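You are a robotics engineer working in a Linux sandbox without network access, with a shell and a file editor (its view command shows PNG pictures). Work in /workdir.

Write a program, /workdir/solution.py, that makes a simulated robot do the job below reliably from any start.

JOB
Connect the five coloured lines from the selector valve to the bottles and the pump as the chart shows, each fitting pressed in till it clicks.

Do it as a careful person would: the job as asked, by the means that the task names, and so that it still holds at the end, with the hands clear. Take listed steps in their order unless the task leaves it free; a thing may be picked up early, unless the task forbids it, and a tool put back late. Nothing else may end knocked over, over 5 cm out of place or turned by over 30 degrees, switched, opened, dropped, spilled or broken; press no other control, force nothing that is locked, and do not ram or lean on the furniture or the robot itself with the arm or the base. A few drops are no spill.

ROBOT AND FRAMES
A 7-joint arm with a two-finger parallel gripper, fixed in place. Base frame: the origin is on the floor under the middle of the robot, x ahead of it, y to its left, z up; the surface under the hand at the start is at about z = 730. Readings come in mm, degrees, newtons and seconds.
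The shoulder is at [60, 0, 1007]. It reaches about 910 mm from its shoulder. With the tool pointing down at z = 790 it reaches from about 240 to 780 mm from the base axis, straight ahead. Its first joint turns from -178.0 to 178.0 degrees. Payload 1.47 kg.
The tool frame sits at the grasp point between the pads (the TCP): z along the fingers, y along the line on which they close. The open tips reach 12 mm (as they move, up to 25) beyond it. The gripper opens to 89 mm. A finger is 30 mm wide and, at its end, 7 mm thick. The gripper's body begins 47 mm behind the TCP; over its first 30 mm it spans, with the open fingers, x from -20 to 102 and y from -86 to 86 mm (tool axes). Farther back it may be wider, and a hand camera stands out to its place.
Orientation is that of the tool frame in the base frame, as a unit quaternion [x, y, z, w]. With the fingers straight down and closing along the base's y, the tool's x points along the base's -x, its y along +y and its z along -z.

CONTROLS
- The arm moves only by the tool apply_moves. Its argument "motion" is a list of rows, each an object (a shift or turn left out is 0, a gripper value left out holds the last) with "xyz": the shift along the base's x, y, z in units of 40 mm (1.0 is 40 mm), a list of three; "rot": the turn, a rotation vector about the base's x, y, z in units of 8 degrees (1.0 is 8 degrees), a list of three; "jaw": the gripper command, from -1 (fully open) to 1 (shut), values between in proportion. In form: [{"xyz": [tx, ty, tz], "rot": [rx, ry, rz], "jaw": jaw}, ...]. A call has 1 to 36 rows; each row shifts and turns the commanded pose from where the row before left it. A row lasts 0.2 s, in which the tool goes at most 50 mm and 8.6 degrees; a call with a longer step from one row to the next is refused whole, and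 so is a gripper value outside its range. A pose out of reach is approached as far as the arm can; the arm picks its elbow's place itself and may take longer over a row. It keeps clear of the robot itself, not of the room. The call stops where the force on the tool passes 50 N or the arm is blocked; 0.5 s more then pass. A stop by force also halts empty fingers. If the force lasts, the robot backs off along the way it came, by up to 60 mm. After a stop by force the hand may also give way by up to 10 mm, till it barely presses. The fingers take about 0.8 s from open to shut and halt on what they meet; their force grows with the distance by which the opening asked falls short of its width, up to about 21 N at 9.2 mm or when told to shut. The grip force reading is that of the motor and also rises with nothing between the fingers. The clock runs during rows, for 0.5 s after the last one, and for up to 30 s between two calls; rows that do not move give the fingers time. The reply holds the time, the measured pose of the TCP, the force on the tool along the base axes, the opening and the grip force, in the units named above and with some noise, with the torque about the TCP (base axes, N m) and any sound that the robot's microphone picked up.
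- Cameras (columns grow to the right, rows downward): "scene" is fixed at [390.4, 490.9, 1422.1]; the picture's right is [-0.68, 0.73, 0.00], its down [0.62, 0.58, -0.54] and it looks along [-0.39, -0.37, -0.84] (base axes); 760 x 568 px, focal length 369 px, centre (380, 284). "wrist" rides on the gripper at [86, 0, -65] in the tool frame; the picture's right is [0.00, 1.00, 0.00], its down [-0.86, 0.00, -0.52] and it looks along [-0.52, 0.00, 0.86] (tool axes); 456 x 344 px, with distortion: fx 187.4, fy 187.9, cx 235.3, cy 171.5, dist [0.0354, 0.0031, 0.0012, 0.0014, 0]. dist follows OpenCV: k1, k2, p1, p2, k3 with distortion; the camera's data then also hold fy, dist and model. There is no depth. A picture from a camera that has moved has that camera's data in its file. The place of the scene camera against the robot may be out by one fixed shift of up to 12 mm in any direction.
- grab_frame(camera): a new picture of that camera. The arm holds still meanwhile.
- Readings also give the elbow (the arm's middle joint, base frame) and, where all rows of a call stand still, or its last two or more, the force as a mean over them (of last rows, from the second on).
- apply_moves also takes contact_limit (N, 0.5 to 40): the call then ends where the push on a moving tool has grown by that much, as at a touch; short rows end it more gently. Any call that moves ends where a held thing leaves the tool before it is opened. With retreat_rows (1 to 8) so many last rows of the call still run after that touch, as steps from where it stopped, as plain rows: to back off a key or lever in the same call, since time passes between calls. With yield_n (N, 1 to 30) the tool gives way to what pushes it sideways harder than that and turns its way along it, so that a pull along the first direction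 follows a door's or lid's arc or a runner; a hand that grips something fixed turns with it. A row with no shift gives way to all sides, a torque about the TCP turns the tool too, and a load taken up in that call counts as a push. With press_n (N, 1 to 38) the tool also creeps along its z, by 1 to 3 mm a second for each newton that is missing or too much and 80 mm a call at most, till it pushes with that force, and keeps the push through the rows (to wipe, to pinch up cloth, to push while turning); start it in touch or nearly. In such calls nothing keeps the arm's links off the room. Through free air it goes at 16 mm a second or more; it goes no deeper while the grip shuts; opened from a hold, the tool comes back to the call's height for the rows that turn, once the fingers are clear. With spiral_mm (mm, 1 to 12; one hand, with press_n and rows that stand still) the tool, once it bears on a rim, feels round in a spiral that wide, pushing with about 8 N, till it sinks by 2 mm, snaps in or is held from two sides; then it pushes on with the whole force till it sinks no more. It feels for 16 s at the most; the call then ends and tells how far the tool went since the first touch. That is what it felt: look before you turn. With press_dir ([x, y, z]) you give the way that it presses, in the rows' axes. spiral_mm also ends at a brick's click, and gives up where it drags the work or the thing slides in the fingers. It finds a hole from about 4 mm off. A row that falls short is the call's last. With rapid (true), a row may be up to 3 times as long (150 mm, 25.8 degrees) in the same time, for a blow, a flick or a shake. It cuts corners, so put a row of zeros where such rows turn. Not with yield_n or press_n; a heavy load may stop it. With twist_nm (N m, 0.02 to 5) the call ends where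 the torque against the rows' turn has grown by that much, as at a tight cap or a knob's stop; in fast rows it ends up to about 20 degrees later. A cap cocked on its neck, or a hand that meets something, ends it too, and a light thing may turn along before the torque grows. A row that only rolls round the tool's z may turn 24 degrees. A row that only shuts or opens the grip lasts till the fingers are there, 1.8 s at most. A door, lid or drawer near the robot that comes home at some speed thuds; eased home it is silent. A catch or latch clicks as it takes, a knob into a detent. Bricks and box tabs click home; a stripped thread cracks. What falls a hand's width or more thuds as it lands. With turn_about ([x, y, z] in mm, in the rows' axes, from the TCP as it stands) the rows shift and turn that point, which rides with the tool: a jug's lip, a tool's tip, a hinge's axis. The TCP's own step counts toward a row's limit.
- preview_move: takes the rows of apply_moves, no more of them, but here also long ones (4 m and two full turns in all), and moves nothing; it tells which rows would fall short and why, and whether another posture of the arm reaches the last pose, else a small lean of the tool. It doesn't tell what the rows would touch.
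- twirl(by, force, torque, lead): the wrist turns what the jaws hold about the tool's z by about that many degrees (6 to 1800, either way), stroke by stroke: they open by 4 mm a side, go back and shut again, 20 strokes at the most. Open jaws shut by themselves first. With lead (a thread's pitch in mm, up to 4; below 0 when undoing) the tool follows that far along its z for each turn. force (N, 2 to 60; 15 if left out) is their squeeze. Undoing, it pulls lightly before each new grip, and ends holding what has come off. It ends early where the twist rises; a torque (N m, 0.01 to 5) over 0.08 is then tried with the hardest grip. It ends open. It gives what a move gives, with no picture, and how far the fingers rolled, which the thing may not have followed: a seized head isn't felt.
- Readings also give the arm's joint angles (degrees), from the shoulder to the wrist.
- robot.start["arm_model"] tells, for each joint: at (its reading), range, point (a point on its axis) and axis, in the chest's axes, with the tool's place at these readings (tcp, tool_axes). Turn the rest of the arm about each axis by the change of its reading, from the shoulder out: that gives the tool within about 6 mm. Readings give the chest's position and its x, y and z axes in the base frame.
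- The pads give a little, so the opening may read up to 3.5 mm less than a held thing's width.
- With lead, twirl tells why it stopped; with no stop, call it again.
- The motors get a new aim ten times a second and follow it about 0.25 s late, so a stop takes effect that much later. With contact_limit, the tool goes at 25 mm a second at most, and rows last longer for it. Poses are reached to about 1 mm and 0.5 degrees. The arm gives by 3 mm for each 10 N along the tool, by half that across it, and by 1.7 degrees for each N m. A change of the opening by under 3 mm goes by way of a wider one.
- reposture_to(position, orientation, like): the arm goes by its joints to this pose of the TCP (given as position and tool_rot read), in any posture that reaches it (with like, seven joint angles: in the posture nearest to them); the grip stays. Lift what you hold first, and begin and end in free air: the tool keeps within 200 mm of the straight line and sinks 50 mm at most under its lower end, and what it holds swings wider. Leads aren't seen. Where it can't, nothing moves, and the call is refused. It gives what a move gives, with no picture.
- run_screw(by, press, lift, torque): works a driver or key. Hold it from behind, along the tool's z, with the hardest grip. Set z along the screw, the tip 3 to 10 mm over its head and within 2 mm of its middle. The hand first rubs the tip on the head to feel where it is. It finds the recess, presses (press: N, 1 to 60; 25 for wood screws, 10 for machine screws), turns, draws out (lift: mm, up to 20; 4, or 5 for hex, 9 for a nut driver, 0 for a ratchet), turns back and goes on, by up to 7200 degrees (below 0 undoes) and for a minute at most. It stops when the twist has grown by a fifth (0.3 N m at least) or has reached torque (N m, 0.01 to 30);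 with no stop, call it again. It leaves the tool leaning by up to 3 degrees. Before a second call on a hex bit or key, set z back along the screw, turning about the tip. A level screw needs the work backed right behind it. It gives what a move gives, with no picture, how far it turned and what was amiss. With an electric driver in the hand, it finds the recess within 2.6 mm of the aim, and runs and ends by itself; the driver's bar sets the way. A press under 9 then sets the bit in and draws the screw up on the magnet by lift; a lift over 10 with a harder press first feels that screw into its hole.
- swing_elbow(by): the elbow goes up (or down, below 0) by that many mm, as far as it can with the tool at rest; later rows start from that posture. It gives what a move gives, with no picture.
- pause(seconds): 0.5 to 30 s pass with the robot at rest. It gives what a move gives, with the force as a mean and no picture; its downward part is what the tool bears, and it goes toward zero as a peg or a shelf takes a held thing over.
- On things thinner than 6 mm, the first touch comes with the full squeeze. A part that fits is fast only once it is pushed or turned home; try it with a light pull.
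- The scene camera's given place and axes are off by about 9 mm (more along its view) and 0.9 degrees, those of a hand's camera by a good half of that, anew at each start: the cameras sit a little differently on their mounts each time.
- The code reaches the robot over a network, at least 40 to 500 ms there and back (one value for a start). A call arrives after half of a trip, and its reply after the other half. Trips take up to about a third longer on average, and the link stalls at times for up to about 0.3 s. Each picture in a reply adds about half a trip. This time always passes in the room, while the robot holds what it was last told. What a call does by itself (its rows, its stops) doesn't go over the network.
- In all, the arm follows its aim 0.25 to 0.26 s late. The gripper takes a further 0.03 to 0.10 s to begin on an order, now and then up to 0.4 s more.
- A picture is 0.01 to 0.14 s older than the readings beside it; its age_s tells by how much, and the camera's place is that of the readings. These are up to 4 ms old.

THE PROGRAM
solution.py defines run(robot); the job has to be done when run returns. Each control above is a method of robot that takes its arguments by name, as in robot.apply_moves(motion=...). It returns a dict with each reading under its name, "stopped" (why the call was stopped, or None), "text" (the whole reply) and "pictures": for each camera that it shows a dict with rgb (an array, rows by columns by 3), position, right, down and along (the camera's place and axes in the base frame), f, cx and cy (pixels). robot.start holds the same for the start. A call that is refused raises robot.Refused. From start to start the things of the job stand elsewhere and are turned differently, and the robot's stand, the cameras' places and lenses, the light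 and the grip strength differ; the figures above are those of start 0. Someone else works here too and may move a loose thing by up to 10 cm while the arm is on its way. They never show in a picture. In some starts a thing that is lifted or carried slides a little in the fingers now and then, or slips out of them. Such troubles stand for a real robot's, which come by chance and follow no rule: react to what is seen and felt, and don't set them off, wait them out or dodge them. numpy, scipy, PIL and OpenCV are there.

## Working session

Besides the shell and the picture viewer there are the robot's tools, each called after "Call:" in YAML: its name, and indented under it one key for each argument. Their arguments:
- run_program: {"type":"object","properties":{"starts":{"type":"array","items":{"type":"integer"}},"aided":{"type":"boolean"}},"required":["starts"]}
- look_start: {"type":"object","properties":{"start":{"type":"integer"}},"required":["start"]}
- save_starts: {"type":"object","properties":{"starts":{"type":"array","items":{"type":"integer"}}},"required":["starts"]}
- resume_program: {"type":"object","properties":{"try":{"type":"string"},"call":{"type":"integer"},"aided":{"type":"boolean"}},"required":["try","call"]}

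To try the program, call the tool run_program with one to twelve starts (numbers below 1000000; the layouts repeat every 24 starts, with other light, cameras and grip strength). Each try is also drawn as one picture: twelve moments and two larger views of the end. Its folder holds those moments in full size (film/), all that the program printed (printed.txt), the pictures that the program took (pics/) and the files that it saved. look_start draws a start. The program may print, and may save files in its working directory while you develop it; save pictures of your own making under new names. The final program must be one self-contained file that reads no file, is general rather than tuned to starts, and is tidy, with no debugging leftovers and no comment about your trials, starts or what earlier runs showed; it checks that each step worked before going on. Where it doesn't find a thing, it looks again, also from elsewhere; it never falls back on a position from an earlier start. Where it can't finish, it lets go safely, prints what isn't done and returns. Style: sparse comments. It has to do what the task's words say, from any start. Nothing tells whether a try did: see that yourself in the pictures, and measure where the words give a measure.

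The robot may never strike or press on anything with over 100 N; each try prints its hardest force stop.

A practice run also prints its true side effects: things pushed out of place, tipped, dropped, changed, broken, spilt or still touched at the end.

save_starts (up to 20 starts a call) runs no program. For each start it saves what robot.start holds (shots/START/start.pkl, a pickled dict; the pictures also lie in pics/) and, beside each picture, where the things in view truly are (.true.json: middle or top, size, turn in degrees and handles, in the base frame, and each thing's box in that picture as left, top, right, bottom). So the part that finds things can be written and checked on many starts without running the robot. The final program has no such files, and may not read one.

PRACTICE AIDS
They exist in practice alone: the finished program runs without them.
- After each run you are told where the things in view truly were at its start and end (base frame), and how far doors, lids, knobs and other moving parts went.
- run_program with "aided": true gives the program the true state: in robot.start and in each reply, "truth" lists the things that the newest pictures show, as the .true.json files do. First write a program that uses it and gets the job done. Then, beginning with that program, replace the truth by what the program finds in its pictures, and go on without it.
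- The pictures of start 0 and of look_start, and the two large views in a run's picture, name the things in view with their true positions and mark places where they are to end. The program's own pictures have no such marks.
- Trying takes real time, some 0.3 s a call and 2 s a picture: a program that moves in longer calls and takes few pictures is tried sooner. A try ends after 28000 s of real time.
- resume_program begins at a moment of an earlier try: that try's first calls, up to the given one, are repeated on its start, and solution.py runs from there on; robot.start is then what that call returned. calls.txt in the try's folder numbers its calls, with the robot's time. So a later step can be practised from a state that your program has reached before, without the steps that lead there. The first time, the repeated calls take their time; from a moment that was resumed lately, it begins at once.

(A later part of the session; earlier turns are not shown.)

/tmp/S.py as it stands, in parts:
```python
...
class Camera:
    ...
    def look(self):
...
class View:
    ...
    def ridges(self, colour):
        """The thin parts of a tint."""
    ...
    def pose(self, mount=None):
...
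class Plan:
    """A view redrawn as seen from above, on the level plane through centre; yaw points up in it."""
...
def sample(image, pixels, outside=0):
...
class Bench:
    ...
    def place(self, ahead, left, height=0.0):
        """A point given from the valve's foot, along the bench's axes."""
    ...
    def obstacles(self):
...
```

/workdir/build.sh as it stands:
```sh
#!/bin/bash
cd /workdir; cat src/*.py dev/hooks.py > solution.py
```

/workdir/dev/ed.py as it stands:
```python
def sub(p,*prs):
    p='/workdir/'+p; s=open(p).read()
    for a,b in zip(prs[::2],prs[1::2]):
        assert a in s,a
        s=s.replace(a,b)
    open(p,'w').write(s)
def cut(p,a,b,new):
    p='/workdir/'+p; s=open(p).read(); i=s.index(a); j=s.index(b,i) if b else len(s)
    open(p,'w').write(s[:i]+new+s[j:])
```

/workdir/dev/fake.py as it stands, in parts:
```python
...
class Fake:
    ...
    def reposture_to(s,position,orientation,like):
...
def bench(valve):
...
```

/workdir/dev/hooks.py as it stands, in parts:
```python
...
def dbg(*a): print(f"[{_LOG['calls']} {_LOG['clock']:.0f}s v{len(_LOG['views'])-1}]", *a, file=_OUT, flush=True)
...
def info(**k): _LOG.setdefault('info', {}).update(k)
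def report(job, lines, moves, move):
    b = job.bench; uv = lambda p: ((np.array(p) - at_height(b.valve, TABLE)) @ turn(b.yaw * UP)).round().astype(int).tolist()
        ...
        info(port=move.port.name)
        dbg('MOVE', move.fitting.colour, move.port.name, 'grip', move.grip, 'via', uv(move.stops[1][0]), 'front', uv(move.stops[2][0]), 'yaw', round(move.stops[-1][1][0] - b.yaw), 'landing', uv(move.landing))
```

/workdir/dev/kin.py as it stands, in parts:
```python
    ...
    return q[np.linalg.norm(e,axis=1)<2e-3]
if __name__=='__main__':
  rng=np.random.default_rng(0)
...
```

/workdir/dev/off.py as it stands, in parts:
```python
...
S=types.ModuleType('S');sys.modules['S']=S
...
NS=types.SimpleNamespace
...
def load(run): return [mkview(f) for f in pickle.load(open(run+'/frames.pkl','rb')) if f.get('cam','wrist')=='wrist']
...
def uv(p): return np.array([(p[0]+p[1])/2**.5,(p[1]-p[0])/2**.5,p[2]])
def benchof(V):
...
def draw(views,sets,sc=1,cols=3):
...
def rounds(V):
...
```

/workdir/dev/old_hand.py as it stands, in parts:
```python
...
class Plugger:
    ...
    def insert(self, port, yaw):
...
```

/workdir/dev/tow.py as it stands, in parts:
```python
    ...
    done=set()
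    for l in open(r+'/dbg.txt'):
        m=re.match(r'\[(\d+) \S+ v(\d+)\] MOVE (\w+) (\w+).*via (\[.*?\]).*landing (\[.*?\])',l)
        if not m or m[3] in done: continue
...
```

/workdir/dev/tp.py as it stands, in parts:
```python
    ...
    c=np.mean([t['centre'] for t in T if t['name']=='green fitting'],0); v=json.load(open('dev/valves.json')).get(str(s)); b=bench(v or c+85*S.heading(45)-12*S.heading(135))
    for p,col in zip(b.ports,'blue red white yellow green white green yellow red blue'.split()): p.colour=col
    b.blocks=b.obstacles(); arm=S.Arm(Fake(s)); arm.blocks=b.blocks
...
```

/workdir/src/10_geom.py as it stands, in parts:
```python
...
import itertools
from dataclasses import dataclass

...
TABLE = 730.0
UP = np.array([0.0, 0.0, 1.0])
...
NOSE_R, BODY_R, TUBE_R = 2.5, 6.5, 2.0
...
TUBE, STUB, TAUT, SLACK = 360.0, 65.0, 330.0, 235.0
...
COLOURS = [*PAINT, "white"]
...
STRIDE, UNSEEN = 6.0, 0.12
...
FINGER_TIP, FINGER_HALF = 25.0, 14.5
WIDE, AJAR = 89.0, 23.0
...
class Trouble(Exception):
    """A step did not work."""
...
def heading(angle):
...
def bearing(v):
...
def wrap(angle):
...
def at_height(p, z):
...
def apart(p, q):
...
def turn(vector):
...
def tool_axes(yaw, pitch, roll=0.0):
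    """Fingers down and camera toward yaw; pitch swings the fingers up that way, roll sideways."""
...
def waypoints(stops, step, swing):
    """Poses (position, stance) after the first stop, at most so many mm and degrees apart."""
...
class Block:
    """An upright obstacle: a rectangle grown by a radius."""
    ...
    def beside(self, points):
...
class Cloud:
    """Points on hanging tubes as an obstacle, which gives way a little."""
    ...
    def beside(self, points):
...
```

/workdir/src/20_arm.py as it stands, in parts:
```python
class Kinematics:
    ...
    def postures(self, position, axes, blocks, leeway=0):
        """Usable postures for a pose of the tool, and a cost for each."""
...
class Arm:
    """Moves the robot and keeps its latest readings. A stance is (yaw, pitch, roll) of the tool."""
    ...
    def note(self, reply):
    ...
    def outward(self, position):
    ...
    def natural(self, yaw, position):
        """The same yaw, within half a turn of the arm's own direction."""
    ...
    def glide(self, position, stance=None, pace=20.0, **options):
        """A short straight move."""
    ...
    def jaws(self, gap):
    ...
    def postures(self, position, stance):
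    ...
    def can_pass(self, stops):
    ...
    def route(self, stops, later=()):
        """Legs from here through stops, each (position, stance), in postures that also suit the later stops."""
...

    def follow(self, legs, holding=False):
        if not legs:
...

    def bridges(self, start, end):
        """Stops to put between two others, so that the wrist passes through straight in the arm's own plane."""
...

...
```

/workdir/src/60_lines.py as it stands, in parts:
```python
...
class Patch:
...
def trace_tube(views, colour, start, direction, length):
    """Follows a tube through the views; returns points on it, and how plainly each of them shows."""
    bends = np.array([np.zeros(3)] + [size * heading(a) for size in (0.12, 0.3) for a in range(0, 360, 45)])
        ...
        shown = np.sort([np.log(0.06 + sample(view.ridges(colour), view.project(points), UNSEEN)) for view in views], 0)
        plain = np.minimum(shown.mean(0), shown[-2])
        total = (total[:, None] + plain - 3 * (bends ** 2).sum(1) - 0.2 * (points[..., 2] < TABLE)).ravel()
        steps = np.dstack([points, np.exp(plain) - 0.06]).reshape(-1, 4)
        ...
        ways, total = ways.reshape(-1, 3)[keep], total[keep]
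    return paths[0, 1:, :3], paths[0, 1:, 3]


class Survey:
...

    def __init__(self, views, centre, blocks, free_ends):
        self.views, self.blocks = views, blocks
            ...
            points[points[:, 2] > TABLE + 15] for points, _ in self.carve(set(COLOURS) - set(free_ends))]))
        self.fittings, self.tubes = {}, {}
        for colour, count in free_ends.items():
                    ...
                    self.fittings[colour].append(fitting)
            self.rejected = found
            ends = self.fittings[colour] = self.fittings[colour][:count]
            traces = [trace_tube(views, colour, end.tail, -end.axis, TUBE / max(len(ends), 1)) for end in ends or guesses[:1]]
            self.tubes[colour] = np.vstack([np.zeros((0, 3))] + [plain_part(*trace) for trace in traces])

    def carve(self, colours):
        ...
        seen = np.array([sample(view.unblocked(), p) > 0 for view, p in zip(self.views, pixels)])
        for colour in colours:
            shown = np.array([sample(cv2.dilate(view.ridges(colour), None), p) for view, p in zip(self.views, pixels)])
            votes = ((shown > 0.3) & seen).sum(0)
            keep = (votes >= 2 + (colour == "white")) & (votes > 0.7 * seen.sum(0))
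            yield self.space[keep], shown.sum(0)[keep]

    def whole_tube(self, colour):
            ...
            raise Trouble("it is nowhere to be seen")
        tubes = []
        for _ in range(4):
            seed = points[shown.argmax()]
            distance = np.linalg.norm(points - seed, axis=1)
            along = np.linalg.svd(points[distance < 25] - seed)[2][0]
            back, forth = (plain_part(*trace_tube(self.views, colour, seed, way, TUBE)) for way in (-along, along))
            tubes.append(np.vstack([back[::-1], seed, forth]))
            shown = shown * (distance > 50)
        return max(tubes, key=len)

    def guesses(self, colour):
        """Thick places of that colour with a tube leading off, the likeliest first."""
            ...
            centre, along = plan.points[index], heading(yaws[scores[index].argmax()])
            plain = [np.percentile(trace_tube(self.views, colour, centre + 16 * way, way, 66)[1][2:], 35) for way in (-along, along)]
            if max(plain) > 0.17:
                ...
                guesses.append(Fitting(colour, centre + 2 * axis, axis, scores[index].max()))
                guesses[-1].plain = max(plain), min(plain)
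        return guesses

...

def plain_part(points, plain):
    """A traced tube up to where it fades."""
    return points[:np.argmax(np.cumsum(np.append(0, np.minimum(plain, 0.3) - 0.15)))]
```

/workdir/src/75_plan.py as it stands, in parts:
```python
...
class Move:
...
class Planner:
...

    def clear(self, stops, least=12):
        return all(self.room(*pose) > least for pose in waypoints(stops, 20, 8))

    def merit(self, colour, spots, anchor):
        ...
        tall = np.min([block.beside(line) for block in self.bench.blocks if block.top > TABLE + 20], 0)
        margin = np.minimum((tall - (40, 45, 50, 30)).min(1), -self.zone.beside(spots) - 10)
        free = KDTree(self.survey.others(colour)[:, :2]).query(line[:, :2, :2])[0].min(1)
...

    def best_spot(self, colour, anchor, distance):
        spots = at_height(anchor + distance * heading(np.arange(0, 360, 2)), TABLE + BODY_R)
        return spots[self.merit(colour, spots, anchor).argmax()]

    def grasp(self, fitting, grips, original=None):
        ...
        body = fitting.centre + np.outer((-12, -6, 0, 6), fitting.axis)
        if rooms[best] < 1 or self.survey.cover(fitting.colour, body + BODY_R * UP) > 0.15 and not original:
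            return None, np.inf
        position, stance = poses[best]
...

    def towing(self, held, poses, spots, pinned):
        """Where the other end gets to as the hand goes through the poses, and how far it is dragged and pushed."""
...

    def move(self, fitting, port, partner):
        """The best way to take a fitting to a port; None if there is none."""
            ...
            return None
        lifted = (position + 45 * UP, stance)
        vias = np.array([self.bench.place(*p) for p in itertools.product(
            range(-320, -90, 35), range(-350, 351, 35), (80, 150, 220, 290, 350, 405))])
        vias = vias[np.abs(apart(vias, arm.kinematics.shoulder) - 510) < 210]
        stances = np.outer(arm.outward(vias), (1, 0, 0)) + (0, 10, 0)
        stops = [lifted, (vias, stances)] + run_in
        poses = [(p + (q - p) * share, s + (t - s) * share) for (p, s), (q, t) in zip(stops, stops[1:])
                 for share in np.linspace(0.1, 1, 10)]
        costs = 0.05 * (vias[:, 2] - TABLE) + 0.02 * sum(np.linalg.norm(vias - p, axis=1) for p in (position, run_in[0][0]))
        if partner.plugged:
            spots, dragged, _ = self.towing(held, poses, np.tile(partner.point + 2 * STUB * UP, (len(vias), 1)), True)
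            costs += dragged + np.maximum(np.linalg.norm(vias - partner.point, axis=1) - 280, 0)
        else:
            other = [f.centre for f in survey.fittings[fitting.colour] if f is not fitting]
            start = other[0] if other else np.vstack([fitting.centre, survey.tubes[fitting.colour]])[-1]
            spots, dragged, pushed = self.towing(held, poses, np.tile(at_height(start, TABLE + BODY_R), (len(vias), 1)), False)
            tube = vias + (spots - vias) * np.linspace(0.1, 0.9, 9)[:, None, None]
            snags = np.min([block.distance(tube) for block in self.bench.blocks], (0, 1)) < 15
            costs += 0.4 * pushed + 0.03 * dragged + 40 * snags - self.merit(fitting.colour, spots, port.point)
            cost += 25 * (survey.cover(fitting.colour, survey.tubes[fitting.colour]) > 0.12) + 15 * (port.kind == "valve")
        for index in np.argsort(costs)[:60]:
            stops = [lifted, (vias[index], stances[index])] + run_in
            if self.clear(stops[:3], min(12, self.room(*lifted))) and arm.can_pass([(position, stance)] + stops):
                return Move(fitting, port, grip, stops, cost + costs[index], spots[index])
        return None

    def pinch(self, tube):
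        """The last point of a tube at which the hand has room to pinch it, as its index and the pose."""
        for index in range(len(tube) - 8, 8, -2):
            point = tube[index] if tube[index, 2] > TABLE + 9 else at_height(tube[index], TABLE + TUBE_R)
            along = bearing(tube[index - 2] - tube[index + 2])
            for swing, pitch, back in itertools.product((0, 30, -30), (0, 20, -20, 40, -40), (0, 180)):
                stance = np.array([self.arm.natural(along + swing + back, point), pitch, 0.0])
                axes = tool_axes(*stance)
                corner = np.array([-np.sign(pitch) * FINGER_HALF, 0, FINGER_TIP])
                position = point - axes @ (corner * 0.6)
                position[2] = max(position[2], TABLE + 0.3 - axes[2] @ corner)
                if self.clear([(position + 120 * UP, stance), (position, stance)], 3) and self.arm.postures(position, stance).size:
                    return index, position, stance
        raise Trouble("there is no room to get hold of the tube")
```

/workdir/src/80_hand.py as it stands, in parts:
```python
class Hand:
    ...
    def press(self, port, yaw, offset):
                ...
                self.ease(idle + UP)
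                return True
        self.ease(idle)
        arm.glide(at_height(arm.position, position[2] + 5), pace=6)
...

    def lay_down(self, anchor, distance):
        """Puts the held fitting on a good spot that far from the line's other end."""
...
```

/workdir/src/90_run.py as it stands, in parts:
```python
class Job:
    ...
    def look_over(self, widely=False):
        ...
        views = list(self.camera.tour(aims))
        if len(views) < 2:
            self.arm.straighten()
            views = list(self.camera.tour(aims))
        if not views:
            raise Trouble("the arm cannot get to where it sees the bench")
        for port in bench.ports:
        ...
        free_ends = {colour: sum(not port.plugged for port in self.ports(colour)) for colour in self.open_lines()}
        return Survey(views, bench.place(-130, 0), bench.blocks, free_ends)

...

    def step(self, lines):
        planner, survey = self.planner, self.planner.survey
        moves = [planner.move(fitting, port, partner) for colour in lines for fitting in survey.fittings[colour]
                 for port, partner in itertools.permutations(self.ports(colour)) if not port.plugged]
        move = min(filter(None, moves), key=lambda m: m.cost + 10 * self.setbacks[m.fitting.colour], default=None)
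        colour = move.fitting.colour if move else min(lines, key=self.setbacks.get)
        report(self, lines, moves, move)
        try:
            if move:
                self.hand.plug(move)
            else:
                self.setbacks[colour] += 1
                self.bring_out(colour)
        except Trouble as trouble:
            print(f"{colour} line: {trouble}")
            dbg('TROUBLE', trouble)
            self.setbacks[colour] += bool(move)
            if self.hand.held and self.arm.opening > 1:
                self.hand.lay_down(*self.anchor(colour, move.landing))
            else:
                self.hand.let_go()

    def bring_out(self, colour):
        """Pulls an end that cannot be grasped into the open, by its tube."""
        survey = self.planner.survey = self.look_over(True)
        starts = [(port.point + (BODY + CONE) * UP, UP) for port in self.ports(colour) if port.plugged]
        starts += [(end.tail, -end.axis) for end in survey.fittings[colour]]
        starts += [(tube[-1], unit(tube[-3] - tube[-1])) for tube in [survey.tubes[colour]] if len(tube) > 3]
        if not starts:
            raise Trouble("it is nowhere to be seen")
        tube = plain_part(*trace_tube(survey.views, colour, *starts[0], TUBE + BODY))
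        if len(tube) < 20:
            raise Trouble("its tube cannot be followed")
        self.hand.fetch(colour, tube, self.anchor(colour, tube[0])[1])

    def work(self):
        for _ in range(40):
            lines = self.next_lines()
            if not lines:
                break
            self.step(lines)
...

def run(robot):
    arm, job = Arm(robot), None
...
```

View /workdir/v/m.png

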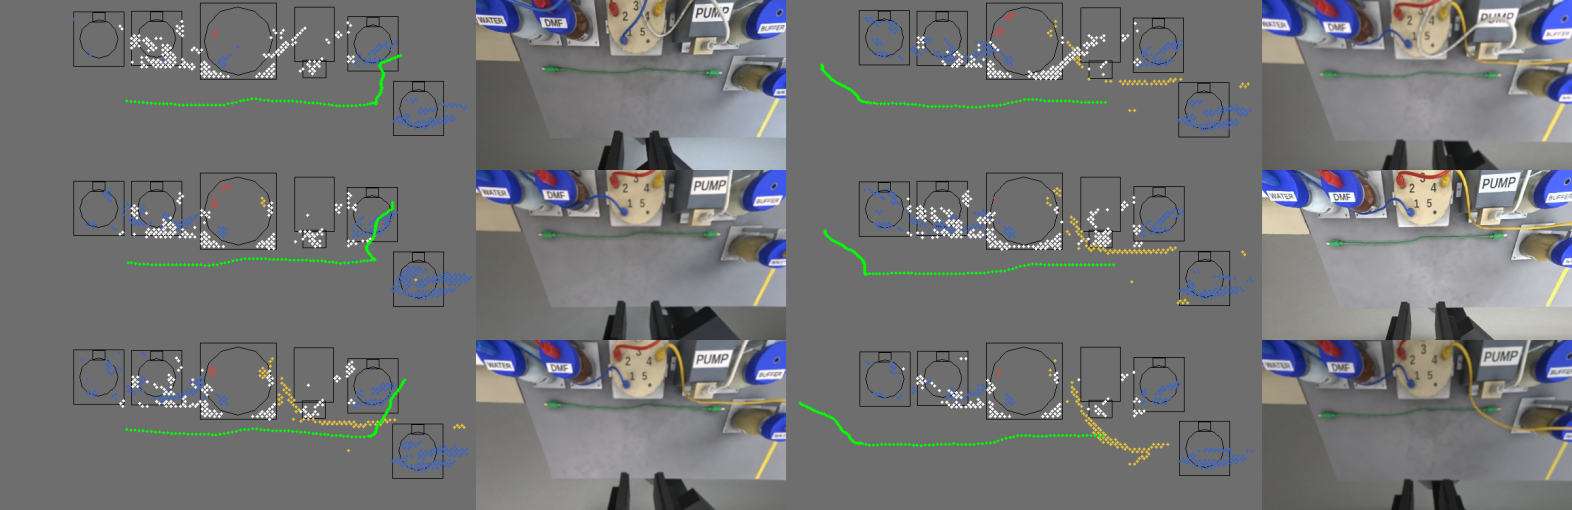

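```bash
cd /workdir && python3 - <<'E'
import sys; sys.path.insert(0,'dev')
from ed import *
sub('src/60_lines.py',"plain = np.minimum(shown.mean(0), shown[-2])","plain = np.minimum(shown.mean(0), shown[-2]) - 0.15 * np.maximum(TABLE - points[..., 2], 0)",
" - 0.2 * (points[..., 2] < TABLE))",")",
"""            yield self.space[keep], shown.sum(0)[keep]
""","""            keep[keep] = KDTree(self.space[keep]).query_ball_point(self.space[keep], 16, return_length=True) > 4
            yield self.space[keep], shown.sum(0)[keep]
""","seed, way, TUBE))","seed, way, TUBE + STUB))")

cut('src/20_arm.py','    def follow(','    def bridges(','''    def leg(self, position, stance, joints):
        """True if the hand gets there unhindered."""
        quaternion = Rotation.from_matrix(tool_axes(*stance)).as_quat()
        try:
            stopped = self.note(self.robot.reposture_to(
                position=position.tolist(), orientation=quaternion.tolist(), like=joints.tolist()))
            self.stance = stance
        except self.robot.Refused:
            stopped = self.glide(position, stance)
        return not stopped and np.linalg.norm(self.force) < 7 and np.linalg.norm(position - self.position) < 15

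    def follow(self, legs, holding=False):
        """Goes along the legs, and all the way back if the hand is held up."""
        if not legs:
            raise Trouble("the arm has no way there")
        trail = [(self.position, self.stance, self.joints)]
        for leg in legs:
            if not self.leg(*leg):
                all(self.leg(*earlier) for earlier in reversed(trail))
                raise Trouble("the hand was held up on its way")
            if holding and self.opening < BODY_R:
                raise Trouble("the fitting slipped out of the fingers")
            trail.append(leg)

''')

sub('src/75_plan.py','''    def clear(self, stops, least=12):
        return all(self.room(*pose) > least for pose in waypoints(stops, 20, 8))''','''    def clear(self, stops, least=12, clutter=()):
        return all(self.room(*pose, clutter) > least for pose in waypoints(stops, 20, 8))''',
'''        margin = np.minimum((tall - (40''','''        tall = np.minimum(tall, self.survey.hanging.beside(line))
        margin = np.minimum((tall - (40''',
'''    def best_spot(self, colour, anchor, distance):
''','''    def best_spot(self, colour, anchor, distance, former):
''',"return spots[self.merit(colour, spots, anchor).argmax()]","return spots[(self.merit(colour, spots, anchor) - 0.1 * np.abs(apart(spots, former) - 130)).argmax()]",
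'''        if rooms[best] < 1 or self.survey.cover(fitting.colour, body + BODY_R * UP) > 0.15 and not original:
''','''        covered = self.survey.cover(fitting.colour, body + BODY_R * UP) > 0.15 or self.survey.hanging.beside(body).min() < 28
        if rooms[best] < (-1 if original else 1) or covered and not original:
''')
cut('src/75_plan.py',"        lifted = (position + 45 * UP, stance)","        if partner.plugged:",'''        lifted = (position + 45 * UP, stance)
        vias = self.detours(lifted, not partner.plugged)
        stops = [lifted] + vias + run_in
        poses = [(p + (q - p) * share, s + (t - s) * share) for (p, s), (q, t) in zip(stops, stops[1:])
                 for share in np.linspace(0.1, 1, 10)]
        costs = 0.03 * sum(np.linalg.norm(q - p, axis=-1) for (p, _), (q, _) in zip(stops, stops[1:]))
''')
cut('src/75_plan.py',"        if partner.plugged:",None,'''        if partner.plugged:
            spots, dragged, _ = self.towing(held, poses, np.tile(partner.point + STUB * UP, (len(costs), 1)), True)
            costs += dragged + np.maximum(np.linalg.norm(vias[1][0] - partner.point, axis=1) - 280, 0)
        else:
            other = [f.centre for f in survey.fittings[fitting.colour] if f is not fitting]
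            start = other[0] if other else np.vstack([fitting.centre, survey.tubes[fitting.colour]])[-1]
            spots, dragged, slack = self.towing(held, poses, np.tile(at_height(start, TABLE + BODY_R), (len(costs), 1)), False)
            tube = vias[1][0] + (spots - vias[1][0]) * np.linspace(0.1, 0.9, 9)[:, None, None]
            snags = np.min([block.distance(tube) for block in self.bench.blocks], (0, 1)) < 15
            costs += 0.6 * np.maximum(slack - 50, 0) + 0.03 * dragged + 40 * snags - self.merit(fitting.colour, spots, port.point)
            cost += 40 * (survey.cover(fitting.colour, survey.tubes[fitting.colour]) > 0.12) + 25 * (port.kind == "valve")
        least = min(12, self.room(*lifted, [survey.hanging]) - 1)
        for _ in range(40):
            index = costs.argmin()
            stops = [lifted] + [(p[index], s[index]) for p, s in vias] + run_in
            if (self.clear(stops[:3], least, [survey.hanging]) and self.clear(stops[2:4])
                    and arm.can_pass([(position, stance)] + stops)):
                return Move(fitting, port, grip, stops, cost + costs[index], spots[index])
            costs += sum(weight * (p == p[index]).all(1) for weight, (p, _) in zip((5, 100), vias))
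        return None

    def pinch(self, colour, tube):
        """The first point of a tube at which the hand has room to pinch it, as its index and the pose."""
        clutter, others = self.survey.clutter(None), self.survey.others(colour)
        for index in range(9, len(tube) - 8, 2):
            point = tube[index] if tube[index, 2] > TABLE + 9 else at_height(tube[index], TABLE + TUBE_R)
            if apart(others, point).min() < 20 or self.survey.hanging.beside(point) < 35:
                continue
            along = bearing(tube[index + 2] - tube[index - 2])
            rolls = (0, 25, -25) if point[2] > TABLE + 12 else (0, 6, -6)
            for roll, swing, pitch, back in itertools.product(rolls, (0, 25, -25), (0, 20, -20), (0, 180)):
                stance = np.array([self.arm.natural(along + swing + back, point), pitch, roll])
                axes = tool_axes(*stance)
                position = point - axes @ (-0.6 * np.sign(pitch) * FINGER_HALF, 0, 0.6 * FINGER_TIP)
                position[2] = max(position[2], TABLE + 0.2 + np.abs(axes[2]) @ (FINGER_HALF, AJAR / 2 + 7, FINGER_TIP))
                if (all(self.room(position + h * UP, stance, clutter) > 3 for h in range(0, 150, 20))
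                        and self.arm.postures(position, stance).size):
                    return index, position, stance
        return None
''')
cut('src/75_plan.py',"    def towing(","    def move(",'''    def detours(self, lifted, towing):
        """Pairs of stops to choose from. By way of a high first stop, a line can be turned end for end."""
        def grid(*ticks):
            points = np.array([self.bench.place(*p) for p in itertools.product(*ticks)])
            return points[np.abs(apart(points, self.arm.kinematics.shoulder) - 510) < 210]

        def upright(points):
            return np.outer(self.arm.outward(points), (1, 0, 0))

        lows = grid(range(-320, -90, 35), range(-385, 386, 35), (80, 150, 220))
        highs = grid((-320, -270, -220), range(-240, 241, 60), [390])[:None if towing else 0]
        firsts = np.repeat(highs, len(lows), 0)
        seconds = np.tile(lows, (len(highs) + 1, 1))
        return [(np.vstack([(lifted[0] + lows) / 2, firsts]), np.vstack([(lifted[1] + upright(lows)) / 2, upright(firsts)])),
                (seconds, upright(seconds))]

    def towing(self, held, poses, spots, pinned):
        """Where the other end gets to as the hand goes through the poses, how far it is dragged, and the most slack."""
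        dragged = slack = 0.0
        rise = np.degrees(np.arcsin(held.axis[2]))
        for position, stance in poses:
            ahead, pitch = heading(stance[..., 0]), np.radians(stance[..., 1:2])
            slope = pitch + np.radians(rise)
            bend = position + ahead * (FINGER_TIP * np.sin(pitch) + STUB * np.cos(slope)) + UP * (0.8 * STUB * np.sin(slope) - 15)
            height, distance = (bend - spots)[:, 2], apart(bend, spots) + 1e-6
            far, near = (np.sqrt(np.maximum(length ** 2 - height ** 2, 1)) for length in (TAUT, SLACK))
            dragged, slack = dragged + np.maximum(distance - far, 0), np.maximum(slack, TAUT - np.hypot(height, distance))
            if not pinned:
                spots = spots + at_height(spots - bend, 0) * (np.clip(distance, near, far) / distance - 1)[:, None]
        return spots, dragged, slack

''')

cut('src/80_hand.py',"    def lay_down(",None,'''    def lay_down(self, anchor, distance, former):
        """Puts the held fitting on a good spot that far from the line's other end."""
        arm, held = self.arm, self.held
        if arm.position[2] > TABLE + 65:
            spot = self.planner.best_spot(held.colour, anchor, distance, former)
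            arm.travel(at_height(spot, TABLE + 75), (bearing(anchor - spot), -np.degrees(np.arcsin(held.axis[2])).clip(0, 20), 0))
        arm.glide(at_height(arm.position, TABLE + 35), pace=6, contact_limit=8)

    def let_go(self):
        self.arm.jaws(AJAR)
        self.held = None
        self.arm.glide(self.arm.position - 45 * self.arm.axes[:, 2], pace=10)

    def fetch(self, tube, pinch, anchor, spot, lift):
        """Pinches a tube and brings its first end to the spot, by lifting it or else by dragging it."""
        arm = self.arm
        index, position, stance = pinch
        arm.jaws(AJAR)
        arm.travel(position + 30 * UP, stance)
        info(step='pinch'); self.camera.look()
        arm.glide(position, pace=6, contact_limit=10)
        arm.jaws(0)
        dbg('pinch', index, len(tube), position, stance, arm.opening, arm.force, lift)
        if arm.opening < 1:
            raise Trouble("the fingers missed the tube")
        leash = (len(tube) - index) * STRIDE + np.linalg.norm(tube[-1] - anchor) - 60
        loose = max(TUBE - leash, 30)
        back = heading(bearing(anchor - spot))
        swing = wrap(bearing(back) - bearing(tube[index + 2] - tube[index - 2]))
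        turned = np.array([arm.outward(spot) + np.clip(arm.stance[0] + swing - arm.outward(spot), -150, 150), 0, 0])

        def within_leash(point, height):
            rise = np.clip(TABLE + height - anchor[2], -0.8 * leash, 0.8 * leash)
            reach = min(apart(point, anchor), np.sqrt(leash ** 2 - rise ** 2))
            return anchor + reach * heading(bearing(point - anchor)) + rise * UP

        arm.glide(arm.position + 25 * UP, pace=8)
        stops = [(arm.position + 5 * UP, arm.stance)]
        if lift or loose > 140:
            stops += [(within_leash(position, 130 + loose), arm.stance * (1, 0, 0)), (within_leash(spot, 130 + loose), turned)]
        for height in np.arange(40 + 0.15 * loose, 130 + loose, 15):
            goal = within_leash(spot + 0.7 * loose * back, height)
            low = [(goal, stops[-1][1]), (goal, turned)]
            if self.planner.clear(stops[-1:] + low, 2):
                stops += low
                break
        arm.follow(arm.route(stops))
        info(step='fetched'); self.camera.look()
        self.let_go()


''')
sub('src/90_run.py',"        if not views:\n","        if len(views) < 2:\n")
cut('src/90_run.py',"    def step(","def run(",'''    def step(self, lines):
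        """Does the next thing for one of these lines; true if a fitting went in."""
        planner, survey = self.planner, self.planner.survey
        moves = [planner.move(fitting, port, partner) for colour in lines for fitting in survey.fittings[colour]
                 for port, partner in itertools.permutations(self.ports(colour)) if not port.plugged]
        move = min(filter(None, moves), key=lambda m: m.cost + 10 * self.setbacks[m.fitting.colour], default=None)
        colour = move.fitting.colour if move else min(lines, key=self.setbacks.get)
        report(self, lines, moves, move)
        try:
            if move:
                self.hand.plug(move)
                return True
            self.bring_out(colour)
        except Trouble as trouble:
            print(f"{colour} line: {trouble}")
            dbg('TROUBLE', trouble)
            if self.hand.held and self.arm.opening > 1:
                with suppress(Trouble):
                    self.hand.lay_down(*self.anchor(colour, move.landing), move.fitting.centre)
            self.hand.let_go()
        self.setbacks[colour] += 1
        return False

    def bring_out(self, colour):
        """Pulls an end that cannot be grasped into the open, by its tube."""
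        survey = self.planner.survey = self.look_over(True)
        tube, options = survey.whole_tube(colour), []
        for way in (tube, tube[::-1]):
            anchor, distance = self.anchor(colour, way[-1])
            pinch = np.linalg.norm(way[0] - anchor) > np.linalg.norm(way[-1] - anchor) and self.planner.pinch(colour, way)
            if pinch:
                hidden = all(apart(end.centre, way[0]) > 40 for end in survey.fittings[colour])
                options.append((way, pinch, anchor, self.planner.best_spot(colour, anchor, distance, way[0]), hidden))
        if not options:
            raise Trouble("there is no room to get hold of it")
        self.hand.fetch(*min(options, key=lambda option: option[1][0]))

    def work(self):
        for _ in range(40):
            lines = self.next_lines()
            if not lines:
                break
            self.step(lines)
            self.planner.survey = self.look_over(not self.open_lines())


''')
sub('src/90_run.py','''        """Does the next thing for one of these lines; true if a fitting went in."""
''','','''                return True
            self.bring''','''                return
            self.bring''',"        self.setbacks[colour] += 1\n        return False\n","        self.setbacks[colour] += 1\n")
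sub('src/10_geom.py',"from dataclasses","from contextlib import suppress\nfrom dataclasses")
sub('dev/hooks.py',"'via', uv(move.stops[1][0]), 'front', uv(move.stops[2][0])","'hi', uv(move.stops[1][0]), 'via', uv(move.stops[2][0]), 'front', uv(move.stops[3][0])",
"def report(job","def uvof(b): return lambda p: ((np.array(p) - at_height(b.valve, TABLE)) @ turn(b.yaw * UP)).round().astype(int).tolist()\ndef report(job")
E
cat > dev/rp.py <<'E'
# replay the planner on recorded overview rounds: rp.py run:round ...
from fake import *
import time,itertools,re
def setup(r,n):
    V=load(r); b=benchof(V); R=rounds(V); vs=[V[k] for k in R[n]]; s=int(r.split('start')[-1])
    for p in b.ports:
        v=b.uv(p.point)[1]; p.colour=dict(zip('12345','blue red white yellow green'.split())).get(p.name) or min(((-265,'yellow'),(-198,'green'),(-112,'white'),(120,'red'),(205,'blue')),key=lambda t:abs(t[0]-v))[1]
    last=None
    for l in open(r+'/dbg.txt'):
        if int(l[1:].split()[0])>vs[0].f['call']: break
        m=re.search(r'MOVE (\w+) (\w+)',l)
        if m: last=[p for p in b.ports if (p.colour,p.name)==m.groups()][0]
        if '] home' in l: last.plugged=True
    b.blocks=b.obstacles(); arm=S.Arm(Fake(s%24)); arm.blocks=b.blocks+[S.Block(p.point,p.point[2]+30,6.5) for p in b.ports if p.plugged]
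    pl=S.Planner(arm,b,S.Survey([V[k] for k in R[0]],b.place(-130,0),b.blocks,dict.fromkeys(S.COLOURS,2)))
    job=S.Job.__new__(S.Job); job.arm=arm; job.bench=b; job.planner=pl; job.setbacks=dict.fromkeys(S.COLOURS,0)
    pl.survey=S.Survey(vs,b.place(-130,0),b.blocks,{c:sum(not p.plugged for p in job.ports(c)) for c in job.open_lines()})
    return job,vs
if __name__=='__main__':
  for a in sys.argv[1:]:
    r,n=a.split(':'); job,vs=setup(glob.glob('runs/'+r.replace('_','_start'))[0],int(n)); pl,b=job.planner,job.bench; U=lambda p:b.uv(p).round().astype(int).tolist(); t=time.time()
    ms=[pl.move(f,p,q) for c in job.next_lines() for f in pl.survey.fittings[c] for p,q in itertools.permutations(job.ports(c)) if not p.plugged]
    print(a,[(c[0],U(f.centre)[:2]) for c in job.next_lines() for f in pl.survey.fittings[c]],round(time.time()-t,1))
    for m in sorted(filter(None,ms),key=lambda m:m.cost)[:2]: print('   ',m.fitting.colour,U(m.fitting.centre)[1],m.port.name,m.grip,round(m.cost),U(m.stops[1][0]),U(m.stops[2][0]),'land',U(m.landing)[:2])
    if not any(ms):
        job.look_over=lambda w:pl.survey; job.hand=NS(fetch=lambda way,p,anc,spot,h:print('    fetch',U(way[0]),len(way),p[0],U(p[1]),p[2]-(45,0,0),U(spot),h))
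        try: job.bring_out(job.next_lines()[0])
        except S.Trouble as e: print('   ',e)
E
python3 dev/rp.py 017_26:{0,6,8} 017_30:{8,10} 017_31:{6,9} 017_32:{0,8} 017_33:8 017_41:{8,10}
```

```text
017_26:0 [('r', [-242, 224]), ('r', [-239, -175]), ('y', [-180, 235]), ('y', [-176, -164]), ('w', [-204, 152]), ('w', [-238, -246])] 11.7
    yellow -164 bottle (16, 0) -34 [-161, -164, 111] [-145, -175, 150] land [-140, 2]
    white -246 pump (16, 0) -32 [-191, -206, 76] [-145, -175, 80] land [-191, 120]
017_26:6 [('g', [-87, 206]), ('g', [-94, -190]), ('b', [-148, 167]), ('b', [-195, -226])] 8.7
    blue 167 bottle (16, 0) -40 [-234, 201, 111] [-320, 245, 150] land [-196, 21]
    blue -226 bottle (16, 0) -26 [-320, -60, 390] [-110, 105, 220] land [-198, 23]
017_26:8 [('g', [-87, 206]), ('g', [-94, -190])] 4.2
    green -190 bottle (16, 0) -15 [-320, 0, 390] [-110, -140, 220] land [-202, -13]
    green 206 bottle (16, 0) -11 [-320, 0, 390] [-110, -140, 220] land [-202, -13]
017_30:8 [('g', [-76, 212]), ('g', [-75, -184])] 2.2
    green 212 bottle (6, 10) -12 [-320, 0, 390] [-180, -210, 220] land [-216, -23]
    green -184 5 (15, -3) 35 [-270, 180, 390] [-215, -35, 220] land [-219, 169]
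017_30:10 [('g', [-66, 79])] 0.0
    fetch [-67, 95, 2] 63 21 [-78, -25, 57] [-119.77   20.      0.  ] [-208, 3, 6] False
017_31:6 [('g', [-70, 205]), ('g', [-81, -191]), ('b', [-127, 212]), ('b', [-130, -185])] 5.1
    blue -185 bottle (16, 0) -26 [-320, -60, 390] [-110, 140, 220] land [-210, 40]
    blue 212 bottle (16, 0) -25 [-320, -60, 390] [-110, 140, 220] land [-210, 40]
017_31:9 [('g', [-70, 205]), ('g', [-83, -189])] 1.0
    green 205 bottle (6, 10) -9 [-320, 0, 390] [-180, -175, 220] land [-215, -18]
017_32:0 [('r', [-249, 200]), ('r', [-245, -198]), ('y', [-172, 228]), ('y', [-225, -155]), ('w', [-191, 154]), ('w', [-176, -241])] 11.8
    yellow -155 bottle (16, 0) -48 [-235, -178, 111] [-250, -210, 150] land [-164, -2]
    yellow 228 bottle (16, 0) -27 [-270, 60, 390] [-145, -140, 220] land [-174, -3]
017_32:8 [('g', [-93, -173]), ('g', [-92, 223])] 3.9
    green 223 bottle (16, 0) -18 [-320, 0, 390] [-110, -175, 220] land [-207, -15]
    green -173 bottle (10, 0) -12 [-320, 0, 390] [-145, -175, 220] land [-209, -19]
017_33:8 [('g', [-92, 218]), ('g', [-79, -179])] 2.1
    green 218 bottle (16, 0) -15 [-320, 0, 390] [-145, -175, 220] land [-211, -22]
    green 218 5 (20, 0) 39 [-320, 240, 390] [-215, 0, 220] land [-234, 197]
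017_41:8 [('g', [-94, 233]), ('g', [-80, -163])] 2.2
    green 233 bottle (16, 0) 0 [-320, 0, 390] [-180, -175, 220] land [-219, -29]
    green 233 5 (20, 0) 41 [-320, -180, 390] [-180, -105, 220] land [-218, -152]
017_41:10 [] 0.0
    there is no room to get hold of it
```

```bash
cd /workdir && cat > dev/t.py <<'E'
from rp import *
job,vs=setup('runs/017_start41',10); sv=job.planner.survey; b=job.bench
T=sv.whole_tube('green'); print(len(vs),b.uv(T[::4]).round().tolist())
draw(vs,[(T,(255,0,255)),(sv.hanging.tree.data,(0,0,255))])
E
python3 dev/t.py
```

```text
7 [[150.0, -100.0, 207.0], [163.0, -94.0, 188.0], [175.0, -87.0, 168.0], [187.0, -81.0, 148.0], [198.0, -74.0, 128.0], [210.0, -68.0, 108.0], [221.0, -61.0, 88.0], [232.0, -55.0, 67.0], [244.0, -54.0, 47.0], [257.0, -59.0, 27.0], [267.0, -73.0, 11.0], [272.0, -93.0, 0.0], [272.0, -117.0, 1.0], [268.0, -140.0, 7.0], [264.0, -162.0, 14.0], [259.0, -184.0, 23.0], [252.0, -203.0, 36.0], [239.0, -205.0, 54.0], [231.0, -191.0, 72.0], [221.0, -177.0, 88.0], [210.0, -164.0, 106.0], [199.0, -152.0, 123.0], [188.0, -140.0, 141.0], [177.0, -127.0, 158.0], [167.0, -114.0, 175.0], [157.0, -101.0, 193.0]]
```

View /workdir/v/m.png

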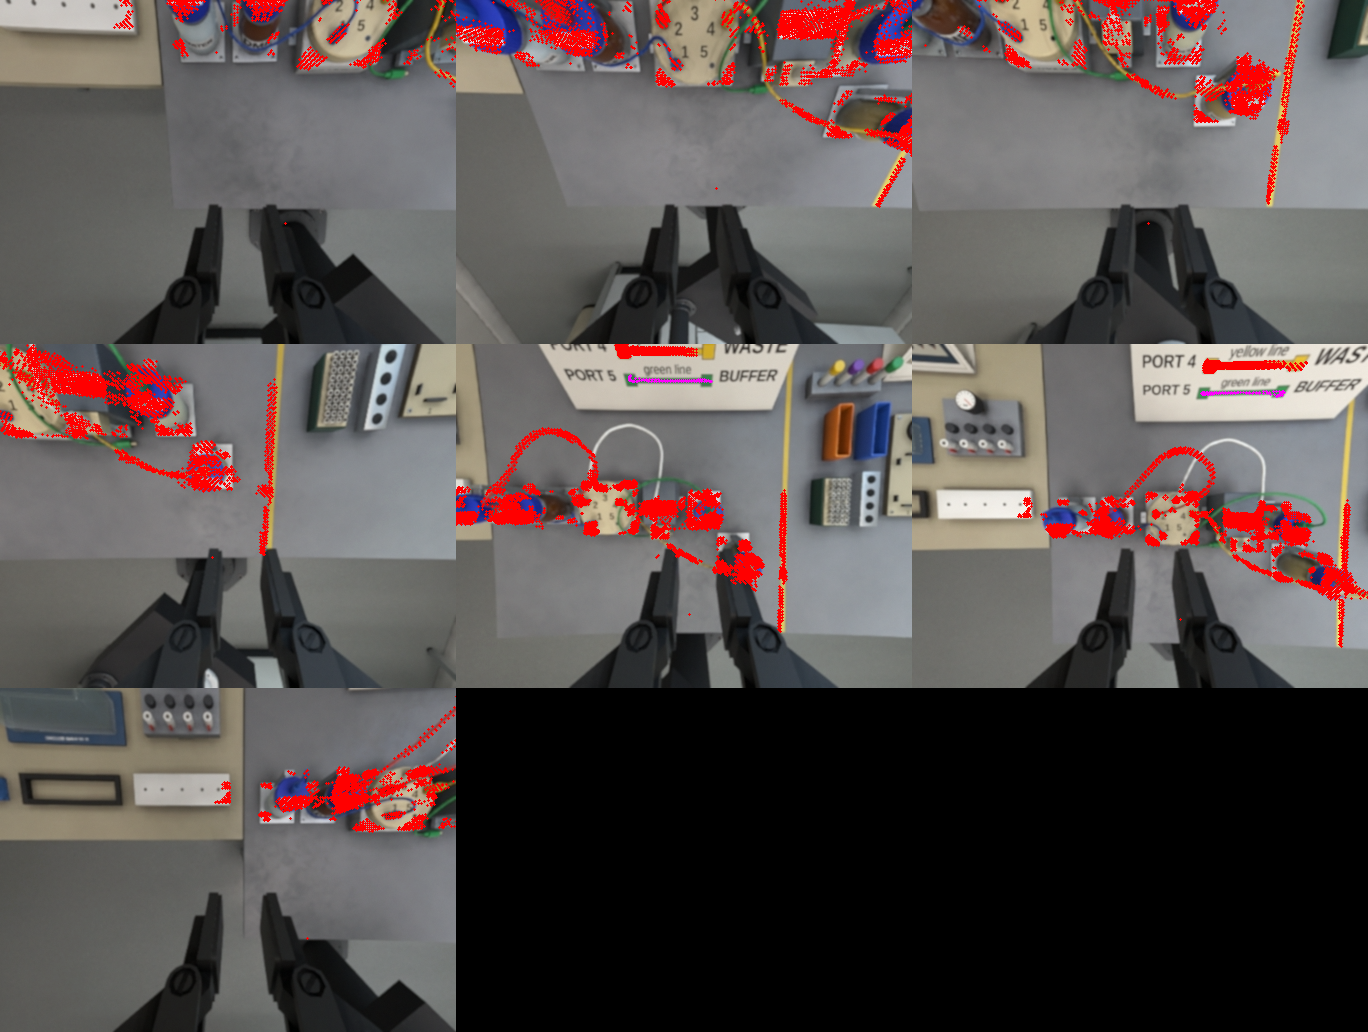

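```bash
cd /workdir && python3 - <<'E'
import sys; sys.path.insert(0,'dev')
from ed import *
cut('src/60_lines.py',"    def __init__(self, views, centre, blocks, free_ends):","        self.fittings, self.tubes = {}, {}",'''    def __init__(self, views, bench, free_ends):
        self.views, blocks = views, bench.blocks
        self.plans = [Plan(view, bench.place(-130, 0, BODY_R), 420, 1.6, blocks=blocks) for view in views]
        space = bench.place(*np.mgrid[-320:100:5, -360:360:5, 2:200:5].reshape(3, -1, 1))
        self.space = space[np.min([block.distance(space) for block in blocks], 0) > 8]
        self.hanging = Cloud(np.vstack([np.zeros((1, 3))] + [
            points[points[:, 2] > TABLE + 15] for points, _ in self.carve(set(COLOURS) - set(free_ends))]))
''')
sub('src/60_lines.py',"sample(cv2.dilate(view.ridges(colour), None), p)","sample(cv2.dilate(view.ridges(colour), cross), p)",
"        for colour in colours:\n","        cross = cv2.getStructuringElement(cv2.MORPH_CROSS, (3, 3))\n        for colour in colours:\n","return_length=True) > 4","return_length=True) > 3")
cut('src/60_lines.py',"        tubes = []\n","    def guesses(",'''        tubes = []
        for _ in range(5):
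            seed = points[shown.argmax()]
            distance = np.linalg.norm(points - seed, axis=1)
            along = np.linalg.svd(points[distance < 25] - seed)[2][0]
            back, forth = (plain_part(trace_tube(self.views, colour, seed, way, TUBE + STUB)) for way in (-along, along))
            tubes.append(np.vstack([back[::-1], [*seed, 0], forth]))
            shown = shown * (distance > 50)
        return max(tubes, key=lambda tube: (tube[:, 3] - 0.17).sum())[:, :3]

''')
sub('src/60_lines.py',"returns points on it, and how plainly each of them shows.","each row holds a point on it and how plainly that shows.",
"    return paths[0, 1:, :3], paths[0, 1:, 3]","    return paths[0, 1:]",
"[plain_part(*trace) for trace in traces]","[plain_part(trace)[:, :3] for trace in traces]","way, 66)[1][2:], 35)","way, 66)[2:, 3], 35)",
"def plain_part(points, plain):","def plain_part(trace):","points[:np.argmax(np.cumsum(np.append(0, np.minimum(plain, 0.3) - 0.15)))]","trace[:np.argmax(np.cumsum(np.append(0, np.minimum(trace[:, 3], 0.3) - 0.15)))]",
"            self.rejected = found\n","","                guesses[-1].plain = max(plain), min(plain)\n","")
sub('src/90_run.py',"Survey(views, bench.place(-130, 0), bench.blocks, free_ends)","Survey(views, bench, free_ends)",
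"""            pinch = np.linalg.norm(way[0] - anchor) > np.linalg.norm(way[-1] - anchor) and self.planner.pinch(colour, way)
""","""            if np.linalg.norm(way[0] - anchor) < np.linalg.norm(way[-1] - anchor):
                continue
            pinch = self.planner.pinch(colour, way, survey.clutter(None)) or self.planner.pinch(colour, way, [])
""")
sub('src/75_plan.py',"def pinch(self, colour, tube):","def pinch(self, colour, tube, clutter):","clutter, others = self.survey.clutter(None), self.survey.others(colour)","others = self.survey.others(colour)","hanging.beside(point) < 35","hanging.beside(point) < 28")
sub('dev/rp.py',"b.place(-130,0),b.blocks,","b,")
E
python3 dev/t.py;  python3 dev/rp.py 017_30:10 017_41:10 017_33:8 017_31:8
```

```text
7 [[-60.0, -112.0, 5.0], [-62.0, -89.0, 13.0], [-62.0, -67.0, 22.0], [-59.0, -48.0, 37.0], [-49.0, -37.0, 55.0], [-35.0, -33.0, 74.0], [-18.0, -36.0, 90.0], [-4.0, -46.0, 106.0], [12.0, -60.0, 119.0], [28.0, -75.0, 126.0], [39.0, -95.0, 135.0], [44.0, -117.0, 143.0], [44.0, -139.0, 152.0], [38.0, -161.0, 160.0], [26.0, -179.0, 167.0], [8.0, -194.0, 163.0], [-5.0, -200.0, 145.0], [-5.0, -199.0, 121.0]]
017_30:10 [('g', [-66, 79])] 0.0
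    fetch [-65, 96, 0] 63 21 [-85, -21, 54] [-117.6   20.    25. ] [-208, 3, 6] False
017_41:10 [] 0.0
    fetch [-60, -112, 5] 71 25 [-14, -38, 109] [176.29   0.     0.  ] [-201, 9, 6] True
017_33:8 [('g', [-92, 218]), ('g', [-79, -179])] 2.9
    green -179 bottle (10, -6) -18 [-320, 0, 390] [-145, -175, 220] land [-210, -19]
    green 218 bottle (16, 0) -15 [-320, 0, 390] [-145, -175, 220] land [-211, -22]
017_31:8 [('g', [-70, 205]), ('g', [-81, -191])] 0.1
    fetch [-70, 219, 0] 141 9 [-72, 166, 25] [-93.11   0.     0.  ] [-306, -263, 6] False
```

```bash
cd /workdir && python3 - <<'E'
import sys; sys.path.insert(0,'dev')
from ed import *
sub('src/60_lines.py',"view.ridges(colour), cross)","view.ridges(colour), None)","        cross = cv2.getStructuringElement(cv2.MORPH_CROSS, (3, 3))\n","","(shown > 0.3)","(shown > 0.25)",
"""            tubes.append(np.vstack([back[::-1], [*seed, 0], forth]))
""","""            tube = np.vstack([back[::-1], [*seed, 0], forth])
            tubes += [tube[first:first + int((TUBE + STUB) / STRIDE)] for first in range(len(back) + 1)]
""","return max(tubes, key=lambda tube: (tube[:, 3] - 0.17).sum())[:, :3]","return max(tubes, key=lambda tube: (tube[:, 3] - 0.17).sum() + apart(tube[0], tube[-1]) / 40)[:, :3]")
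cut('src/90_run.py',"        tube, options = survey.whole","            pinch = self.planner.pinch(",'''        ends, options = survey.fittings[colour], []
        ways = [np.vstack([end.tail, plain_part(trace_tube(survey.views, colour, end.tail, -end.axis, TUBE))[:, :3]]) for end in ends]
        if not ends:
            tube = survey.whole_tube(colour)
            ways = [max(tube, tube[::-1], key=lambda way: np.linalg.norm(way[0] - self.anchor(colour, self.bench.valve)[0]))]
        for way in ways:
            anchor, distance = self.anchor(colour, way[-1])
''')
sub('src/90_run.py',"""                hidden = all(apart(end.centre, way[0]) > 40 for end in survey.fittings[colour])
""","","way[0]), hidden))","way[0]), not ends))")
sub('src/75_plan.py',"range(9, len(tube) - 8, 2)","range(7, len(tube) - 2, 2)")
sub('src/80_hand.py',"leash = (len(tube) - index) * STRIDE + np.linalg.norm(tube[-1] - anchor) - 60","leash = max(min((len(tube) - index) * STRIDE + np.linalg.norm(tube[-1] - anchor) - 30, TUBE - index * STRIDE), 50)")
E
python3 dev/rp.py 017_30:10 017_41:10 017_33:8 017_31:8 017_32:8
```

```text
017_30:10 [('g', [-66, 79])] 0.0
    fetch [-70, 60, 10] 58 15 [-85, -23, 54] [-117.16   20.     25.  ] [-208, 3, 6] False
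017_41:10 [] 0.0
    fetch [-61, -109, 2] 70 7 [-68, -68, 33] [-116.08    0.     25.  ] [-201, 9, 6] True
017_33:8 [('g', [-92, 218]), ('g', [-79, -179])] 1.9
    green 218 bottle (16, 0) -15 [-320, 0, 390] [-145, -175, 220] land [-211, -22]
    green 218 5 (20, 0) 39 [-320, 240, 390] [-215, 0, 220] land [-234, 197]
017_31:8 [('g', [-70, 205]), ('g', [-81, -191])] 0.1
    fetch [-71, 186, 8] 61 7 [-73, 144, 25] [109.67   0.     0.  ] [-220, 161, 6] False
017_32:8 [('g', [-93, -173]), ('g', [-92, 223])] 3.9
    green 223 bottle (16, 0) -18 [-320, 0, 390] [-110, -175, 220] land [-207, -15]
    green -173 bottle (10, 0) -10 [-320, 0, 390] [-145, -175, 220] land [-209, -19]
```

```bash
cd /workdir && cat > dev/held.py <<'E'
from off import *
for r in sorted(sum([glob.glob(g) for g in sys.argv[1:]],[])):
    F=pickle.load(open(r+'/frames.pkl','rb'))
    for k,f in enumerate(F):
        if f['info'].get('step')=='front' and F[k-1]['info'].get('step')=='grasp' and f['truth']:
            c,ax=f['info']['held']; o=[]
            for g in (F[k-1],f):
                P=[(np.array(t['centre'])-g['p'])@g['R'] for t in g['truth'] if t['name']==f['info']['colour']+' fitting']
                o.append(min(P,key=np.linalg.norm)-c if P else np.full(3,np.nan))
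            if not np.linalg.norm(o[1])<1.8: print(r[5:],k,f['info']['colour'],f['info']['port'],o[0].round(1),o[1].round(1),F[k-1]['opening'],f['opening'])
E
python3 dev/held.py 'runs/01[67]*'; grep -h press runs/017_start26/dbg.txt | sed -n 5,8p | cut -c1-150;  grep -h press runs/017_start30/dbg.txt | sed -n 7,10p | cut -c1-150; ./build.sh
```

```text
016_start0 69 blue 1 [-1.2  0.1  0.3] [-1.7  0.   1.3] 12.6 12.7
016_start0 76 green bottle [-1.9 -0.   0.3] [-1.8  0.2  0.9] 12.5 12.5
016_start3 37 red bottle [-1.  -0.  -0.9] [-1.9  0.2 -0.3] 12.2 12.5
016_start3 51 white pump [-2.  -0.5  0.2] [-1.8  0.1  0.9] 13.0 12.4
016_start3 86 green 5 [-2.7 -0.4  0.8] [-2.7 -0.   1.3] 12.6 12.6
017_start26 69 blue 1 [-1.5 -0.1  0.1] [-1.8 -0.3  0.3] 12.3 12.3
017_start30 69 blue 1 [-1.4 -0.1  1.2] [-1.8  0.   0.7] 12.8 13.0
017_start30 76 green bottle [-2.1  0.6  0.5] [-2.5  0.3  0.7] 13.1 12.6
017_start31 48 red bottle [-1.1 -0.4 -0.9] [-2.4 -0.3 -0.4] 12.6 12.4
017_start31 62 blue bottle [-2.4  0.1  0.8] [-2.1  0.5  0.6] 12.6 12.3
017_start32 62 blue bottle [-2.3 -0.4 -0.2] [-2.3 -0.2 -0.2] 13.0 12.4
017_start32 69 blue 1 [-2.2  0.2  0.7] [-1.9 -0.5  0.2] 12.9 12.7
017_start32 83 green 5 [-2.3 -0.2  0.2] [-2.1  0.2  0.2] 12.5 12.5
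017_start33 41 white 3 [-0.9 -0.4  0.8] [-0.7 -0.3  2. ] 12.5 12.5
017_start33 69 blue 1 [-1.6  0.   0.4] [-1.6  0.4  1. ] 12.7 12.6
017_start41 49 white pump [-0.5 -0.1  1.6] [-0.6 -0.1  2.8] 12.2 12.6
017_start41 56 white 3 [-0.7 -0.4  1.8] [-1.4 -0.2  1.5] 12.6 12.6
017_start41 70 blue 1 [-2.3 -0.1  0.9] [-1.5 -0.2  1.2] 12.6 12.6
017_start41 77 green bottle [-1.3  0.2  0.6] [-1.7 -0.5  0.4] 12.8 12.2
[479 768s v48] press [0. 0.] -0.9/-0.0 0.8/1.4 1.0/4.9 1.2/9.0 [0.71 0.51] 12.3
[490 787s v48] press [-1.64 -0.54] -0.4/-0.2 0.8/2.4 0.9/6.3 1.0/10.3 [-1.29  0.31] 12.3
[499 802s v48] press [-1.3   1.13] -0.5/-0.4 0.7/2.4 0.9/6.7 [-1.39  1.61] 12.3
[510 821s v48] press [ 1.3  -1.13] -0.2/0.2 1.7/1.7 3.2/3.7 4.4/5.5 4.8/6.3 6.1/9.9 6.7/11.5 10.1/10.2 [ 1.81 -0.59] 12.6
[684 892s v62] press [0. 0.] -0.5/0.4 -0.3/2.6 -0.1/4.6 0.1/6.1 0.3/8.0 [0.31 1.12] 12.4
[697 910s v62] press [ 0.37 -1.68] -0.6/0.6 -0.4/3.0 -0.3/5.0 -0.2/6.6 [ 0.21 -1.48] 12.4
[707 924s v62] press [-1.25 -1.18] -0.7/0.0 -0.5/2.8 -0.4/4.7 -0.4/6.4 -0.3/6.9 [-0.69 -0.78] 12.4
[725 950s v62] press [1.25 1.18] -0.6/-0.0 -0.3/2.3 0.2/4.7 0.4/5.5 3.6/5.3 4.2/6.5 4.7/8.8 4.9/9.3 5.7/11.4 6.1/12.6 8.6/11.8 [0.91 2.42] 12.4
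```

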